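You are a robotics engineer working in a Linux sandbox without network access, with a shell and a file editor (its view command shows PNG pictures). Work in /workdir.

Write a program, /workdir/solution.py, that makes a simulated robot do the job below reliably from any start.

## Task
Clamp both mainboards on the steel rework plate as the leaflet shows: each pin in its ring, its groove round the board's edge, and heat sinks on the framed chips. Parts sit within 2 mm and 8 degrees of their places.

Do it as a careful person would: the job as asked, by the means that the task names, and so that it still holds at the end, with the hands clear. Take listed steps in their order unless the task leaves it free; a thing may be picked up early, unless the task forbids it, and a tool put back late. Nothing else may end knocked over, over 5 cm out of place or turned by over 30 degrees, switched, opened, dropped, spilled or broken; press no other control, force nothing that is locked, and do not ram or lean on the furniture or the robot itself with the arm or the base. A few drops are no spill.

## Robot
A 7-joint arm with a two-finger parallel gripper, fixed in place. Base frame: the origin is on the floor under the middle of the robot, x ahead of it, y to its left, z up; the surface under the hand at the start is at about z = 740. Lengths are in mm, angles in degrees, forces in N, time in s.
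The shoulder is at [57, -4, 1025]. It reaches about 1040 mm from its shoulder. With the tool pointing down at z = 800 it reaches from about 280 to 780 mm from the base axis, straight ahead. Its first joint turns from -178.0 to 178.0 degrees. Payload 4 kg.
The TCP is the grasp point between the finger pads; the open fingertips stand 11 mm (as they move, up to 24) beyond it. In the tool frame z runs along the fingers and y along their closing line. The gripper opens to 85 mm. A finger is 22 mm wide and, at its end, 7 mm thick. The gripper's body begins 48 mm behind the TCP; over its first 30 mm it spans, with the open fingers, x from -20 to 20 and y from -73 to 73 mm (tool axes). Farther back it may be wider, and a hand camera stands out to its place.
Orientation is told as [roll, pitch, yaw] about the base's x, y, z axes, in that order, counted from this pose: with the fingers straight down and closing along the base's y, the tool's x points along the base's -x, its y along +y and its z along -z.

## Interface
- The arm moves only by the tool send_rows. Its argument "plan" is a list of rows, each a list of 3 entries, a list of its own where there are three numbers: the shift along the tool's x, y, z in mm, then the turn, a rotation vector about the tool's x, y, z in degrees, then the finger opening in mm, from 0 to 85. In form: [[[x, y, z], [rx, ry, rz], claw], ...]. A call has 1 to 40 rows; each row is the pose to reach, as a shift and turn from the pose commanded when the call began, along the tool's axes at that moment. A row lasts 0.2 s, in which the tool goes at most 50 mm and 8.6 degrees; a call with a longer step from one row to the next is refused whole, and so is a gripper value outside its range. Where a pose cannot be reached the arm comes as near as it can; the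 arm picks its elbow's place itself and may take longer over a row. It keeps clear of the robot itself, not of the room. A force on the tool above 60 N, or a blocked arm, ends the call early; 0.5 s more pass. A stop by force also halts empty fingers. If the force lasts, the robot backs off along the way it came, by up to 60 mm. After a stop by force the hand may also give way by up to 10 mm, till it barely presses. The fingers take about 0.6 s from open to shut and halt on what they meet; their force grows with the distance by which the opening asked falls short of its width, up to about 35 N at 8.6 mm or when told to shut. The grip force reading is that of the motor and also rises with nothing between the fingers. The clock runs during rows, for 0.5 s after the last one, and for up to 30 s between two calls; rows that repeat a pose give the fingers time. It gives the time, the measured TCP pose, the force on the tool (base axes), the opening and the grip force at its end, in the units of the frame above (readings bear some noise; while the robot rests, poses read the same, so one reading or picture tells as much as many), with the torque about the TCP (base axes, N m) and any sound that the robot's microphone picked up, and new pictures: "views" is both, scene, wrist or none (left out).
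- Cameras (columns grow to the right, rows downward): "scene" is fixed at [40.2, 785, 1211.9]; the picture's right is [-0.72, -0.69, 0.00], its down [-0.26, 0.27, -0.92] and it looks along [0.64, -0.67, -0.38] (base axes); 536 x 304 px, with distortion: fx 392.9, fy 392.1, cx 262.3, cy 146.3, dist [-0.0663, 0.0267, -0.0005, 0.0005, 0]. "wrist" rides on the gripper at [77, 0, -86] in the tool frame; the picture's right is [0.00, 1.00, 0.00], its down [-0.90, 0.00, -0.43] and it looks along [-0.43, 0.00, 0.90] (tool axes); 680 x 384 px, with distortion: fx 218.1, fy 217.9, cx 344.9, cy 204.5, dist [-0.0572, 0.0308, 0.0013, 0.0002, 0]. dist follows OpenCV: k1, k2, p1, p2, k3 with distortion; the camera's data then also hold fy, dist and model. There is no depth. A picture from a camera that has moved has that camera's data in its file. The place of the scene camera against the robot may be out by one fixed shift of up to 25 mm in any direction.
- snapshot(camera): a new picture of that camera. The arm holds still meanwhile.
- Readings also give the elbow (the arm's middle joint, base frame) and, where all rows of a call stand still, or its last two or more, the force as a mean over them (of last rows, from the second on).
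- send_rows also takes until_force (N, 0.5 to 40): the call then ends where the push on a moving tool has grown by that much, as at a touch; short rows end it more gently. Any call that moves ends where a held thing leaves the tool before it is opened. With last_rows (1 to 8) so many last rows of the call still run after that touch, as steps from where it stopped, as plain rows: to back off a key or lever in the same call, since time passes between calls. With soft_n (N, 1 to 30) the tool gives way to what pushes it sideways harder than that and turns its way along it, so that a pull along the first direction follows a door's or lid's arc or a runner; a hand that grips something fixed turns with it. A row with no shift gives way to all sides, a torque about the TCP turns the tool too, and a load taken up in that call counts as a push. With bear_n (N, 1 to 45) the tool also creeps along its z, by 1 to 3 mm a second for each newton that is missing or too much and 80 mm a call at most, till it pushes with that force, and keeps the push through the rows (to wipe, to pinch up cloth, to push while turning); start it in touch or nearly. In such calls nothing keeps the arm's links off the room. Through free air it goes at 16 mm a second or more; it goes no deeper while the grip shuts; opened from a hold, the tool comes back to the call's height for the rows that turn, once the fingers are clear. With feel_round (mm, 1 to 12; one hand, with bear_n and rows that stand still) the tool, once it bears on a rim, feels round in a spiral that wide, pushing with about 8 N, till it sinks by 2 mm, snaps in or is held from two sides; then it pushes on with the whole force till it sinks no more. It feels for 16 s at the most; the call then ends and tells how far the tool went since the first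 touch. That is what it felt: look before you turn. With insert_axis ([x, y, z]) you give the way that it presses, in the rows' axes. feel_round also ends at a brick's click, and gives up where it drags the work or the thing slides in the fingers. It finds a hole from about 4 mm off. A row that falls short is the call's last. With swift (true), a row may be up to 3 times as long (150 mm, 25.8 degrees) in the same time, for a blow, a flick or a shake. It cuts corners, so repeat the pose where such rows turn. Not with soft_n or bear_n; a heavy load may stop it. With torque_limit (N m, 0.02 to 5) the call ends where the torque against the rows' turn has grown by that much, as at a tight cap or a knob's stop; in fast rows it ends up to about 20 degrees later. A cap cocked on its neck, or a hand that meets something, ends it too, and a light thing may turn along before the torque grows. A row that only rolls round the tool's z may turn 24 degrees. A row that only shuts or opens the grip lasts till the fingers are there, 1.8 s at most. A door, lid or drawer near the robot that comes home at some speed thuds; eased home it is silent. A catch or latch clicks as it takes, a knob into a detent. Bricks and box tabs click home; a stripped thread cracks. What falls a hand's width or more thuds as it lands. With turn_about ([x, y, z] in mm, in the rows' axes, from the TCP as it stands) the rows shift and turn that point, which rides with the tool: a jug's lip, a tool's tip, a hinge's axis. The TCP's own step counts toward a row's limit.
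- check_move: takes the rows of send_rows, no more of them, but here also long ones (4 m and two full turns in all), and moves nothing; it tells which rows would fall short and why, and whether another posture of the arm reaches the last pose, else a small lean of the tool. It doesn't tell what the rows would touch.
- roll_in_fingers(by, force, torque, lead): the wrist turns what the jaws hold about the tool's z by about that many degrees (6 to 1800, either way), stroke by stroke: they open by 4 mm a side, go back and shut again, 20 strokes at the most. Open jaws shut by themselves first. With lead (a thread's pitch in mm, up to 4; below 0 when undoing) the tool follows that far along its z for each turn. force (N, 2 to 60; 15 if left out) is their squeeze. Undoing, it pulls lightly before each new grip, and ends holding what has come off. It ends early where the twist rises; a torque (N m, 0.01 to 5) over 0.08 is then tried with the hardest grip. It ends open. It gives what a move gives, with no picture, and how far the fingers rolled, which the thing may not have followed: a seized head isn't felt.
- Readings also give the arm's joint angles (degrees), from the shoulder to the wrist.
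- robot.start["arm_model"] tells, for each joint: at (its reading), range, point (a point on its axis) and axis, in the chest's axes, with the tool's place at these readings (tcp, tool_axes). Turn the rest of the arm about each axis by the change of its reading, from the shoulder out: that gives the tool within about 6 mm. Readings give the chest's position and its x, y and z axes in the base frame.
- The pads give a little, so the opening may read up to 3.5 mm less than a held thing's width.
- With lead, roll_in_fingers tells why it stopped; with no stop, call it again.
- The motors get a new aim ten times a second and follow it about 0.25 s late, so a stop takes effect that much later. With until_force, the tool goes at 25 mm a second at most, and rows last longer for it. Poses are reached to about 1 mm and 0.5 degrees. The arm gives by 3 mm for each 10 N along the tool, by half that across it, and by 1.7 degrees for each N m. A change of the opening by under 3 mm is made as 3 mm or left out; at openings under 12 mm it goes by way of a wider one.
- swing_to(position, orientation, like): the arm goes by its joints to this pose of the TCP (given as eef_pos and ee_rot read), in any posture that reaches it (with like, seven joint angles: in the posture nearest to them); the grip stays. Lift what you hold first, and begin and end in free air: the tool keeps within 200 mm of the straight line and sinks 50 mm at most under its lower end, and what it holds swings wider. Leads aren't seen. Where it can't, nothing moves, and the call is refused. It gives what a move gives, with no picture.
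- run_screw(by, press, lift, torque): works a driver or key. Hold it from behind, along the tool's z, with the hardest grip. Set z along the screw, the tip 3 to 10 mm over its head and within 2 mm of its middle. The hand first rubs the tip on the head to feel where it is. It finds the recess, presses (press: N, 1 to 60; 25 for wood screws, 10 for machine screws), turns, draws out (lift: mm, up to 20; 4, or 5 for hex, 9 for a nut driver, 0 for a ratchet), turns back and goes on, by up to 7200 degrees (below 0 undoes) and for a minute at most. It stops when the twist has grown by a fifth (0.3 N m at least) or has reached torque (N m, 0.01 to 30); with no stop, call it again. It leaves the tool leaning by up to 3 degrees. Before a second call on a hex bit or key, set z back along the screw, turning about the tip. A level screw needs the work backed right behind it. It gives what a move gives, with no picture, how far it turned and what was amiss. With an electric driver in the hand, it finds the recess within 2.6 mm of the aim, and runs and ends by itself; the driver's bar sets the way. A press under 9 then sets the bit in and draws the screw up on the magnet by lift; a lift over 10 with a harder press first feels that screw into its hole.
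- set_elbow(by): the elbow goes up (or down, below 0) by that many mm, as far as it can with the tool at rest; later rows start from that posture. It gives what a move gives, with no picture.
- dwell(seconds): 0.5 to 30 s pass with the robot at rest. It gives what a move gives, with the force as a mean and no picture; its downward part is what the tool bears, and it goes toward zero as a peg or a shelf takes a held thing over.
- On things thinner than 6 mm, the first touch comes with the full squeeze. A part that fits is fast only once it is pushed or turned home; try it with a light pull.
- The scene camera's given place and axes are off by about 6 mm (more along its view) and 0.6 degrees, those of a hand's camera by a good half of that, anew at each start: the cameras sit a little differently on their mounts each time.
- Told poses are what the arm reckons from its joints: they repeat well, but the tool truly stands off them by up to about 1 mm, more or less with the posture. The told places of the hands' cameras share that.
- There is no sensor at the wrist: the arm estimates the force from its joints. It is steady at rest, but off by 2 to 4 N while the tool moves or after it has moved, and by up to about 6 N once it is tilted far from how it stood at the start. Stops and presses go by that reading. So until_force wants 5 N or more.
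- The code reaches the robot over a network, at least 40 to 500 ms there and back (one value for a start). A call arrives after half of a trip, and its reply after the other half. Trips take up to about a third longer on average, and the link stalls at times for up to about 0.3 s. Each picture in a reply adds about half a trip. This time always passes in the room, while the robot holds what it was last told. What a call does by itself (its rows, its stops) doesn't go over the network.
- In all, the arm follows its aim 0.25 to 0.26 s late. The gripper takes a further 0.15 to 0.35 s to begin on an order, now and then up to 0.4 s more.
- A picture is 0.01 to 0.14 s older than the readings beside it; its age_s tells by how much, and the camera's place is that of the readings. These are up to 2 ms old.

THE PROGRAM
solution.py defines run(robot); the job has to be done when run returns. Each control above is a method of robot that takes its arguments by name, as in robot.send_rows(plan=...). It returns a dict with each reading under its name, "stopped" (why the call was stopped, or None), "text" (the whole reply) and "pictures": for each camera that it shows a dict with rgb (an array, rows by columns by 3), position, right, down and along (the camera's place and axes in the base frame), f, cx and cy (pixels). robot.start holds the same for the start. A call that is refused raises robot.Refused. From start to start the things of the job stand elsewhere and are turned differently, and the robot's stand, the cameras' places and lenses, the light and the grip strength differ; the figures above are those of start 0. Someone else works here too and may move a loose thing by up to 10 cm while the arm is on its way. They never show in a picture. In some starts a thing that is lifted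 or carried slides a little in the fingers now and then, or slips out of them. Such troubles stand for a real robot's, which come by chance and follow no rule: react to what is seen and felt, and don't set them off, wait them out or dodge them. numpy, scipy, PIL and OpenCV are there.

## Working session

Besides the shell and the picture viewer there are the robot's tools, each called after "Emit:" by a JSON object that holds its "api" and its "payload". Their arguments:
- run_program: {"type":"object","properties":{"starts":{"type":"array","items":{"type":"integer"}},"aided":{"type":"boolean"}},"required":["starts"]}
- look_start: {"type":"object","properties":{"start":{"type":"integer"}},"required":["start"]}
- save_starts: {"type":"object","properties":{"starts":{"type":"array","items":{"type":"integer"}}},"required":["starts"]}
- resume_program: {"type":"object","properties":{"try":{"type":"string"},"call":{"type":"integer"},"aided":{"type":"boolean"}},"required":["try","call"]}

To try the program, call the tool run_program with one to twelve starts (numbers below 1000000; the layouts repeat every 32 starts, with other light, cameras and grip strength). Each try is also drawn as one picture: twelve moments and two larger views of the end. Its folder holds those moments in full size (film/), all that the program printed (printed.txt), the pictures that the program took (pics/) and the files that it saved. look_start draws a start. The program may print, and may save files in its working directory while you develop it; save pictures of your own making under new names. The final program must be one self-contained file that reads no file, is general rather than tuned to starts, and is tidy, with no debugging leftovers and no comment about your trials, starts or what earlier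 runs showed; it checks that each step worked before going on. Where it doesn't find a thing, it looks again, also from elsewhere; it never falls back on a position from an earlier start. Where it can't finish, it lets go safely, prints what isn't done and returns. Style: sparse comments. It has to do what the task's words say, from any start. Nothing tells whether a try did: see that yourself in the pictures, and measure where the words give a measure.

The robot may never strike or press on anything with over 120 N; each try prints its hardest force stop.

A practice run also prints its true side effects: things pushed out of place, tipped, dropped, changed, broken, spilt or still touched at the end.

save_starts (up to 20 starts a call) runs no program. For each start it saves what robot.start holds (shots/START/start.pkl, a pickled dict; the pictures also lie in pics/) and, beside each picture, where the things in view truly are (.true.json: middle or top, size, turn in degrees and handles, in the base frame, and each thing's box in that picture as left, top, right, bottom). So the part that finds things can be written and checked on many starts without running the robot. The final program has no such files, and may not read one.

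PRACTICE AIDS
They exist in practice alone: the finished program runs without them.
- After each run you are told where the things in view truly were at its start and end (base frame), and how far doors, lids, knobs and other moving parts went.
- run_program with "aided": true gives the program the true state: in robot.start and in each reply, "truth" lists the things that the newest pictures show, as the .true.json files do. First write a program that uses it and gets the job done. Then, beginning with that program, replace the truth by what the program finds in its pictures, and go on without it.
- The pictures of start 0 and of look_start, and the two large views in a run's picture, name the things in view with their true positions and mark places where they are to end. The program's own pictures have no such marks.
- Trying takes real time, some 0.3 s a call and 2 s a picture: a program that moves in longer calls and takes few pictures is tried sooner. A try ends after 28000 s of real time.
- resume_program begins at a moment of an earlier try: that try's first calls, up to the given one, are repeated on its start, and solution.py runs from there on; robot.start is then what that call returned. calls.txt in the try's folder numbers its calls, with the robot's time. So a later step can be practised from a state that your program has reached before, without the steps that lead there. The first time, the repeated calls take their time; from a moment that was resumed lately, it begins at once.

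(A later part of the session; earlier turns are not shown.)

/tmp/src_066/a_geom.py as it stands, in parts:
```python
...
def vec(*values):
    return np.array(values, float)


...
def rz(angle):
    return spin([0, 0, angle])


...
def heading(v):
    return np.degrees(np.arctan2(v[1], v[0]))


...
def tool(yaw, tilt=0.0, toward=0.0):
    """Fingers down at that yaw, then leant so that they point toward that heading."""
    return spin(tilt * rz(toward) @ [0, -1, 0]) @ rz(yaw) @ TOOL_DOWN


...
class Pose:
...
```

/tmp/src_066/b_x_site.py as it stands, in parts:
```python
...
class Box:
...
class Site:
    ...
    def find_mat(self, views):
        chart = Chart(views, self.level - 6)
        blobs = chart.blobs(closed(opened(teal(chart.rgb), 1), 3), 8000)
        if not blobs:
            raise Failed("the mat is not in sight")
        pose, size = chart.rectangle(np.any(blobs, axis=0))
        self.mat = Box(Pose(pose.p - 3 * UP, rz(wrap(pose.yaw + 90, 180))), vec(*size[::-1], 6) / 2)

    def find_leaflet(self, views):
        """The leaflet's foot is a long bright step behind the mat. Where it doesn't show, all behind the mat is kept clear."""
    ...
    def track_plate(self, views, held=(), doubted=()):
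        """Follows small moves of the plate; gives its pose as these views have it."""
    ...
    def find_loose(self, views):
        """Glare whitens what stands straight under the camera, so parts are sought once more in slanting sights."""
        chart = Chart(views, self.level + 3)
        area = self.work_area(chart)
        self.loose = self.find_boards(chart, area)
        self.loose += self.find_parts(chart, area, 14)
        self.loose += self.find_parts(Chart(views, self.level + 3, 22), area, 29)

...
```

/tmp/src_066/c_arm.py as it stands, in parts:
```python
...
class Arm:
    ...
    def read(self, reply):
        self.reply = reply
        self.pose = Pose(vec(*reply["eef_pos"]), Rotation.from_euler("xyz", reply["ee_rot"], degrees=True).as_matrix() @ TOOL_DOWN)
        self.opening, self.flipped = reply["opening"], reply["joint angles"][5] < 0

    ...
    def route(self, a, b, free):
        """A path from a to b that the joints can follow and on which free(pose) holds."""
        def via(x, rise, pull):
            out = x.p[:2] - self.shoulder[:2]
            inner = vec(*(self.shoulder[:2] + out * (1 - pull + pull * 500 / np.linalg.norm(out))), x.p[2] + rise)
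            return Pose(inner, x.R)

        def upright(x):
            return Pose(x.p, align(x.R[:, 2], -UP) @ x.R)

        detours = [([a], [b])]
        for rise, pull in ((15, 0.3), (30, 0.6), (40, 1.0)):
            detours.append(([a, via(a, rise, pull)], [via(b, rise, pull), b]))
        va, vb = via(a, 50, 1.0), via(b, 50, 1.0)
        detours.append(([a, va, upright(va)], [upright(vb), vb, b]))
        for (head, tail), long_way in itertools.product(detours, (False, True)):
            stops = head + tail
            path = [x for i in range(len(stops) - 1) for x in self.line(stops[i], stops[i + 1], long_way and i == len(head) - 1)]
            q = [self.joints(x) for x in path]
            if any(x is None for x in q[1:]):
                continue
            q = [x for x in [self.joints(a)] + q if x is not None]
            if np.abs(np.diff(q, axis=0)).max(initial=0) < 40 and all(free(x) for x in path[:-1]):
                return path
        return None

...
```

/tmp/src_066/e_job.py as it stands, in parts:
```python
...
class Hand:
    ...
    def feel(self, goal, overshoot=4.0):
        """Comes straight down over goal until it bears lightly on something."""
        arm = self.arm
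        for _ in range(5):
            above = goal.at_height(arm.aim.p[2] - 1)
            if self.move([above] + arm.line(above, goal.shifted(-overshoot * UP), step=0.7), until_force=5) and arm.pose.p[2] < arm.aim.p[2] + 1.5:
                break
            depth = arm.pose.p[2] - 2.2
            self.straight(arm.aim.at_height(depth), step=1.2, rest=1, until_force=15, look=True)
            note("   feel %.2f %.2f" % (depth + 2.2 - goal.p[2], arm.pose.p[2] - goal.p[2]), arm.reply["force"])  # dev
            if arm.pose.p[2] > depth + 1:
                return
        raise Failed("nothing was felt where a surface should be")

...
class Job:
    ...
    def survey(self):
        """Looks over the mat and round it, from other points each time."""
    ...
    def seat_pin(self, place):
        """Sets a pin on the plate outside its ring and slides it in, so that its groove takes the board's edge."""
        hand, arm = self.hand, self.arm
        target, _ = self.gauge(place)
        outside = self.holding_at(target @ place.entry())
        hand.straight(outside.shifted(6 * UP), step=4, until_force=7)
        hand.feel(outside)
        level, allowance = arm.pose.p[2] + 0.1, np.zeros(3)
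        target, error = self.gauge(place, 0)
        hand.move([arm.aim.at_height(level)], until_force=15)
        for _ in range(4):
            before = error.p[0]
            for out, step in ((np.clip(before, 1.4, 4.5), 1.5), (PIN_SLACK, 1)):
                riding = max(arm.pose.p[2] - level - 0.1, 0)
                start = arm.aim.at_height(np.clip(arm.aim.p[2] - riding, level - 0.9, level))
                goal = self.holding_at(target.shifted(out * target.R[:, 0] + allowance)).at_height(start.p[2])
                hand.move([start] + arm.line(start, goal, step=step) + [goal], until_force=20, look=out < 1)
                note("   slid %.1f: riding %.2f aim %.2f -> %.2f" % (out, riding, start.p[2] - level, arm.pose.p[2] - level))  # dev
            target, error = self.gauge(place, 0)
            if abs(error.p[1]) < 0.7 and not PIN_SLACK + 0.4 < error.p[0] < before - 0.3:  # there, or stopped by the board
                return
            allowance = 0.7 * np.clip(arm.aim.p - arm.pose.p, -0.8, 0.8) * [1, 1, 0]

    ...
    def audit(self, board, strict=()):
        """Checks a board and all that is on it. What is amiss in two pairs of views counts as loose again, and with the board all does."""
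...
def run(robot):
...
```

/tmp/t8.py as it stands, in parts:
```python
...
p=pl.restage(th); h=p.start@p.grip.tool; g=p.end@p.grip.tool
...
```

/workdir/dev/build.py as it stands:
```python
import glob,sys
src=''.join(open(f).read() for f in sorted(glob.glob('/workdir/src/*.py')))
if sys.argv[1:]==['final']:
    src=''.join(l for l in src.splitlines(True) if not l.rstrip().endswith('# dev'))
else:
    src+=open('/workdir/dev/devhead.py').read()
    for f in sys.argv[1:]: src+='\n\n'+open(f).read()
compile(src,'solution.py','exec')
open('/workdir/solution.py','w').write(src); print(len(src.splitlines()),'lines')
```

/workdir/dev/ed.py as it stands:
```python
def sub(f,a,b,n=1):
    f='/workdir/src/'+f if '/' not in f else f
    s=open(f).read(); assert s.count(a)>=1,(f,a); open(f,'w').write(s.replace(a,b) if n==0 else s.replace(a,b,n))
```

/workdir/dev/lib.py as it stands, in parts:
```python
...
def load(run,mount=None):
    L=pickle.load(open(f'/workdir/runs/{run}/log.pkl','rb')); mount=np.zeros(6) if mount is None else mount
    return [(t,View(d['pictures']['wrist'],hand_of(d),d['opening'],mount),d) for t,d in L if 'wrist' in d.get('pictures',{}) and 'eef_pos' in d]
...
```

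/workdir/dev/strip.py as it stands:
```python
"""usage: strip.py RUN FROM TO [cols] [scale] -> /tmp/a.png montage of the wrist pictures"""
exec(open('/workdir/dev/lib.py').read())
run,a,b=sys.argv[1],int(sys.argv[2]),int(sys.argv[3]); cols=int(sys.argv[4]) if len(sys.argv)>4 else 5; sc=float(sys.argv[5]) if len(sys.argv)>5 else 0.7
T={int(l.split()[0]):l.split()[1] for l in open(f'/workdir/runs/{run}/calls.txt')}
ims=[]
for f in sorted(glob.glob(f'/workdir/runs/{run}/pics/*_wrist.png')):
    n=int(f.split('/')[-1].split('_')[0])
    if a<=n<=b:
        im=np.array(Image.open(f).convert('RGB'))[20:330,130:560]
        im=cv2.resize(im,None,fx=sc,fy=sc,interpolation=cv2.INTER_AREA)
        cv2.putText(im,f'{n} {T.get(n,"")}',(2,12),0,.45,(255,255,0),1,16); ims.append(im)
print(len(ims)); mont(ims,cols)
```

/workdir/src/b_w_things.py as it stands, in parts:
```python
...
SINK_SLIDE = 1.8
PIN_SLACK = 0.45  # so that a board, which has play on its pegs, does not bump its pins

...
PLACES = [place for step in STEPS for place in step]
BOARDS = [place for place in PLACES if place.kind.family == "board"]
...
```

```bash
cd /workdir && cat > /tmp/e.py <<'E'
exec(open('dev/ed.py').read())
sub('c_arm.py','''        detours.append(([a, va, upright(va)], [upright(vb), vb, b]))
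''','''        middle = (va.p + vb.p) / 2
        detours.append(([a, va, upright(va)], [upright(vb), vb, b]))
        detours.append(([a, Pose(middle, tool(180 + heading(middle - self.shoulder)))], [b]))
''')
sub('b_w_things.py','PIN_SLACK = 0.45','PIN_SLACK = 0.6')
sub('e_job.py','''        for _ in range(4):
            before = error.p[0]
            for out, step in ((np.clip(before, 1.4, 4.5), 1.5), (PIN_SLACK, 1)):''','''        for _ in range(5):
            before = error.p[0]
            for out, step in ((np.clip(before, PIN_SLACK + 1, 4.5), 1.5), (PIN_SLACK, 1)):''')
sub('e_job.py','''            if abs(error.p[1]) < 0.7 and not PIN_SLACK + 0.4 < error.p[0] < before - 0.3:  # there, or stopped by the board
                return
''','''            blocked = PIN_SLACK + 0.3 < before < error.p[0] + 0.3
            if abs(error.p[1]) < 0.7 and (abs(error.p[0] - PIN_SLACK) < 0.3 or blocked):
                return
''')
E
python3 /tmp/e.py; python3 /tmp/t8.py | sed -n 2,3p | cut -c1-170; cat dev/mkres.py; cat dev/x_drop2.py | head -40
```

```text
[20.53  0.    7.47] [ 0.3  -0.16 -0.94] [ 0.13  0.75 -0.64] [0.11 0.63 0.77] 20.000000000000046
[ -8.95  45.47   0.    89.02  14.51  27.34 148.5 ] [-42.97  69.33   0.    53.28 -39.99  90.27 135.04] True True True
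"""usage: mkres.py RUN CALL [extra files] -> builds a solution that goes on from that call with the logged state"""
import sys,pickle,subprocess
run,call=sys.argv[1],int(sys.argv[2])
L=pickle.load(open(f'/workdir/runs/{run}/log.pkl','rb'))
e=[x for x in L if x['call']==call+1][0]; p=[x for x in L if x['call']==call][0]
state={k:e[k] for k in ('mount','level','plate','placed')}; state['claw']=p.get('claw',85); state['aim']=p['aim']
open('/tmp/res.py','w').write(f'''
def _begin(self):
    e = pickle.loads({pickle.dumps(state)!r})
    STATE["call"] = {call}
    site = self.site
    self.hand.mount[:] = e["mount"]
    self.arm.claw = e["claw"]
    site.level, site.plate = e["level"], Pose(*e["plate"])
    site.placed = {{PLACES[i]: Pose(*x) for i, x in e["placed"].items()}}
    site.mat = Box(Pose(site.plate.p - 9 * UP, np.eye(3)), vec(130, 300, 3))
    site.leaflet = Box(Pose(vec(1200, 0, 800), np.eye(3)), vec(10, 10, 10))
    views = self.survey()
    site.find_mat(views); site.find_leaflet(views); site.track_plate(views); site.find_loose(views)
Job.begin = _begin
''')
subprocess.run(['python3','/workdir/dev/build.py','/tmp/res.py']+sys.argv[3:])
DROPS = {11: [([50, 5], 0), ([-45, 5], 0)], 12: [([62, -12], 25)], 13: [([45, 22], 35)], 14: [([60, 8], 40), ([0, 0], 30)]}
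_seat = Job.seat
def seat(self, place, plan):
    todo = DROPS.get(PLACES.index(place))
    if todo:
        hand = self.hand
        xy, tilt = todo.pop(0)
        p = self.site.plate([*xy, 0])
        hand.go([self.planner.hover(self.holding_at(Pose(p, spin([0, tilt, 0]) @ rz(a) @ self.site.plate.R)), hand.solid()) for a in (30, 120, 210, 300)])
        width, hand.held = hand.held.width, None
        hand.set_claw(width + 6)
        self.site.setbacks.clear()
        raise Failed("test drop")
    _seat(self, place, plan)
Job.seat = seat
```

```bash
cd /workdir && cat > /tmp/mk.py <<'E'
exec(open('/workdir/dev/lib.py').read())
import subprocess
e=pickle.load(open('/workdir/runs/067_start234/log.pkl','rb'))[200]
pl=Pose(vec(559,-23.7,e['level']),rz(-3.7))
state=dict(mount=e['mount'],level=e['level'],plate=(pl.p,pl.R),placed={i:(p.pose.p,p.pose.R) for i,p in enumerate(PLACES[:13])})
open('/tmp/res.py','w').write(f'''
def _begin(self):
    e = pickle.loads({pickle.dumps(state)!r})
    site = self.site
    self.hand.mount[:] = e["mount"]
    site.level, site.plate = e["level"], Pose(*e["plate"])
    site.placed = {{PLACES[i]: Pose(*x) for i, x in e["placed"].items()}}
    site.mat = Box(Pose(vec(594, 45, 743), np.eye(3)), vec(149, 338, 3))
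    site.leaflet = Box(Pose(vec(1200, 0, 800), np.eye(3)), vec(10, 10, 10))
    views = self.survey()
    site.find_mat(views); site.find_leaflet(views); site.track_plate(views); site.find_loose(views)
    for board in BOARDS: self.audit(board)
Job.begin = _begin
''')
subprocess.run(['python3','/workdir/dev/build.py','/tmp/res.py'])
E
python3 /tmp/mk.py
```

```text
1854 lines
```

Emit:
{"api": "resume_program", "payload": {"try": "066_start234", "call": 329}}

```text
start 234: the program ran to its end; ended at 899 s after 89 calls; force stops 0; side effects: none; picture: runs/068_start234/film.png
truly, at the start (base frame, mm): customer mainboard middle [669.0, 214.0, 756.0], turned -90.0 degrees; donor mainboard middle [669.0, 309.0, 756.0], turned -90.0 degrees; steel rework plate middle [557.0, -23.0, 753.0], turned -4.0 degrees; red clamp pin middle [696.0, -162.0, 754.0], turned 62.0 degrees; red clamp pin middle [708.0, -100.0, 754.0], turned -73.0 degrees; blue clamp pin middle [522.0, -205.0, 754.0], turned 18.0 degrees; blue clamp pin middle [555.0, -283.0, 754.0], turned -171.0 degrees; yellow clamp pin middle [726.0, -230.0, 754.0], turned 177.0 degrees; red clamp pin middle [491.0, -188.0, 754.0], turned -173.0 degrees; red clamp pin middle [595.0, -126.0, 754.0], turned 26.0 degrees; blue clamp pin middle [712.0, 97.0, 754.0], turned -93.0 degrees; blue clamp pin middle [430.0, -168.0, 747.0], turned 89.0 degrees; large heat sink middle [726.0, 66.0, 751.0], turned 5.0 degrees; small heat sink middle [397.0, 201.0, 745.0], turned -106.0 degrees; large heat sink middle [758.0, 284.0, 748.0], turned -166.0 degrees; small heat sink middle [522.0, 359.0, 751.0], turned 69.0 degrees
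truly, at the end (base frame, mm): customer mainboard middle [503.0, -20.0, 758.0], turned -3.0 degrees; donor mainboard middle [615.0, -28.0, 758.0], turned -4.0 degrees; steel rework plate middle [559.0, -24.0, 753.0], turned -4.0 degrees; red clamp pin middle [607.0, -67.0, 760.0], turned 69.0 degrees; red clamp pin middle [623.0, 12.0, 760.0], turned -72.0 degrees; blue clamp pin middle [530.0, -38.0, 760.0], turned 133.0 degrees; blue clamp pin middle [587.0, -25.0, 760.0], turned -156.0 degrees; yellow clamp pin middle [532.0, -6.0, 760.0], turned -163.0 degrees; red clamp pin middle [505.0, -60.0, 760.0], turned -146.0 degrees; red clamp pin middle [499.0, 20.0, 760.0], turned 49.0 degrees; blue clamp pin middle [644.0, -22.0, 760.0], turned -170.0 degrees; blue clamp pin middle [476.0, -16.0, 760.0], turned -143.0 degrees; large heat sink middle [498.0, -5.0, 763.0], turned -3.0 degrees; small heat sink middle [510.0, -40.0, 763.0], turned 176.0 degrees; large heat sink middle [617.0, -44.0, 763.0], turned -4.0 degrees; small heat sink middle [624.0, -7.0, 763.0], turned -3.0 degrees
```

```bash
cd /workdir && grep -v "audit\|upright\|plate moved\|held share\|boards " runs/068_start234/printed.txt | cut -c1-150 | head -40; python3 dev/strip.py 068_start234 0 44 5 0.7
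```

```text
[4 711] leaflet [169.9  -35.97  -3.  ] -1.0 221.0 mat [594.5   45.75 742.87] 0.0 [148.5  338.25   3.  ]
[4 711]    blob copper 16.0 [810. 255.] 24 238.5 0.60
[4 711]    blob copper 11.0 [522. 359.] 29 103.5 0.56
[8 723] == large heat sink of the donor board copper 16.0 [810.12 255.07 747.87] False
[11 731]    recognise copper 16.0 [811.52 254.19 747.87] up [0.96 0.29 0.  ] miss 0.14/0.17 margin 0.46 views 3
[12 732]    recognise copper 16.0 [811.45 254.25 747.87] up [0.96 0.29 0.  ] miss 0.20/0.21 margin 0.94 views 4
[12 732] == large heat sink of the donor board copper 16.0 [811.45 254.25 747.87] True
[12 732]    restage [-19.17  13.42   0.  ] slants 35 35 end tilt 90 [601.   177.5  753.87]
[13 739]    in sight 0.46
[18 748]    gripped 10.7 20.3 [0.3  0.2  0.39]
[23 763]    feel 0.56 0.46 [-1.0, -1.7, 2.6]
[26 767] == large heat sink of the donor board copper 16.0 [601.49 176.78 754.43] False
[29 773]    recognise copper 16.0 [602.03 176.79 753.87] up [-0.99  0.15 -0.  ] miss 0.20/0.21 margin 0.53 views 3
[29 773] == large heat sink of the donor board copper 16.0 [602.03 176.79 753.87] True
[29 773]    restage [17.87  0.   14.99] slants 40 35 end tilt 15 [601.   177.5  753.26]
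[30 780]    in sight 0.32
[35 788]    gripped 15.9 21.7 [ 0.09 -0.27 -0.15]
[40 802]    feel 0.64 0.54 [1.2, -2.2, 4.4]
[43 806] == large heat sink of the donor board copper 16.0 [601.01 177.46 753.71] False
[46 814]    recognise copper 16.0 [603.11 175.99 751.37] up [-0.  0.  1.] miss 0.21/0.26 margin 3.89 views 3
[46 814] == large heat sink of the donor board copper 16.0 [603.11 175.99 751.37] True
[46 814]    plan [-0.    0.   26.62] yaw -40 12 8
[47 818]    in sight 0.47
[52 825]    gripped 15.9 21.0 [0.3  0.38 0.2 ]
[54 829]    gauge in hand [0.75 0.   0.  ] error [ 0.82  3.5  25.71] [-10.09 -10.15   0.  ]
[57 835]    feel -0.00 -0.00 [-1.0, -0.1, 3.5]
[58 836]    gauge in hand [-0.08 -0.04  0.2 ] error [ 0.68 -0.04  2.57] [-10.09 -10.16   0.05]
[58 836]    short [2.36 1.72 0.  ]
[59 838]    gauge in hand [-0.19 -0.02  0.13] error [-0.98  2.19  2.54] [-10.08 -10.36   0.05]
[59 838]    short [ 0.7  -0.52  0.  ]
[60 839]    gauge in hand [ 0.07  0.   -0.02] error [-1.07  2.32  2.59] [-10.08 -10.46   0.04]
[60 839]    short [ 0.61 -0.65  0.  ]
[64 847] == small heat sink of the donor board copper 11.0 [522.08 358.83 753.87] False
[67 854]    recognise copper 11.0 [521.69 358.82 751.37] up [-0. -0.  1.] miss 0.15/0.18 margin 1.80 views 3
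[67 854] == small heat sink of the donor board copper 11.0 [521.69 358.82 751.37] True
[67 854]    plan [-3.   0.  26.7] yaw 69 12 8
[68 857]    in sight 0.32
[73 865]    gripped 10.7 20.4 [ 0.06 -0.37  0.47]
[75 870]    gauge in hand [ 0.85 -0.   -0.  ] error [ 1.52 -3.1  24.2 ] [ 9.89 -9.96 -0.16]
[78 876]    feel -0.03 -0.03 [-1.4, -1.2, 3.6]
0Traceback (most recent call last):
  File "/workdir/dev/strip.py", line 12, in <module>
    print(len(ims)); mont(ims,cols)
                     ~~~~^^^^^^^^^^
  File "<string>", line 13, in mont
ValueError: max() iterable argument is empty
```

View /workdir/runs/068_start234/film.png

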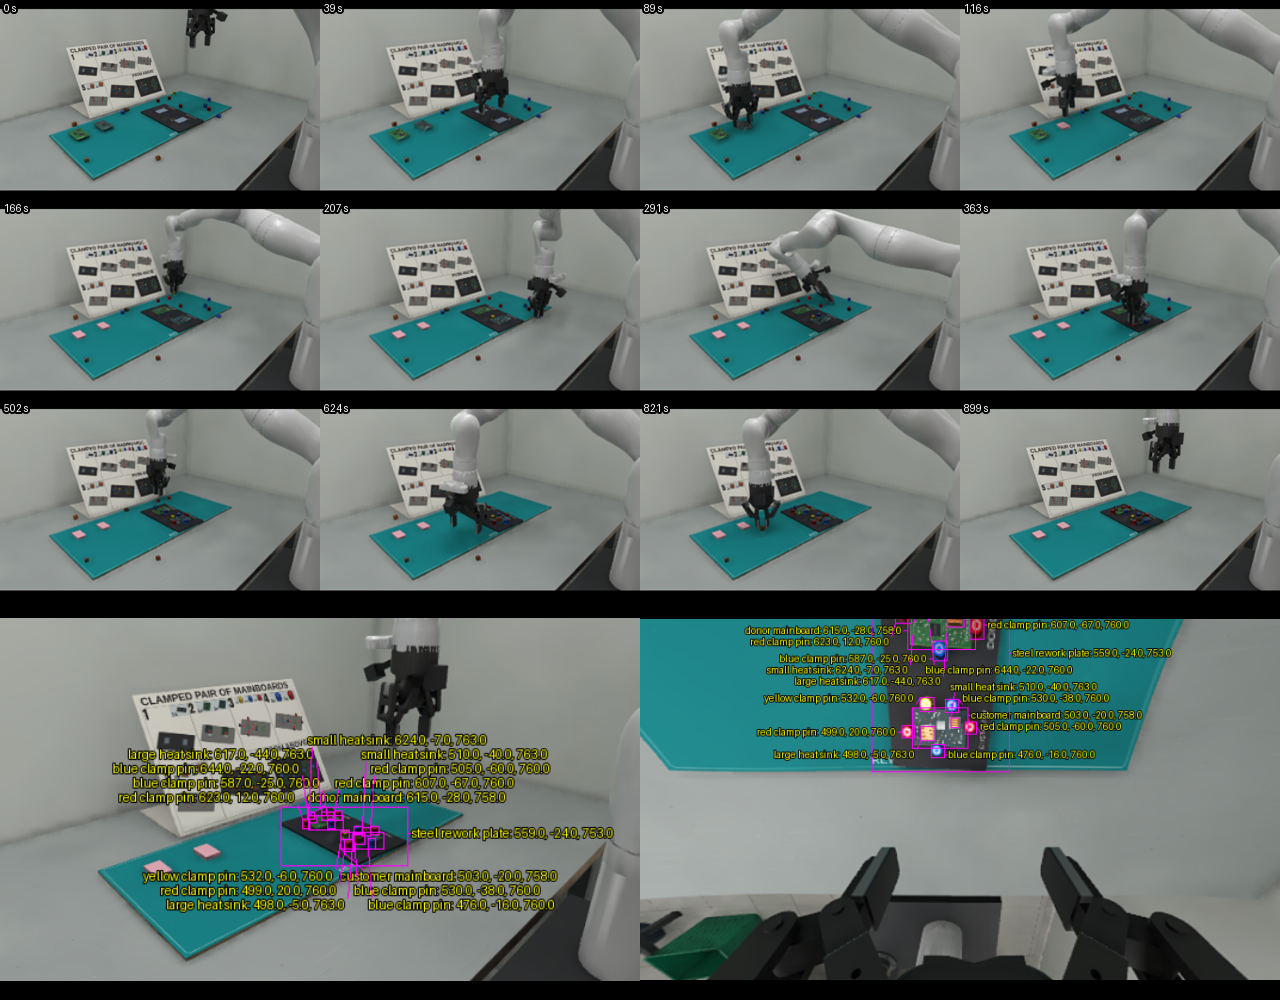

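```bash
cd /workdir && python3 dev/build.py
```

```text
1839 lines
```

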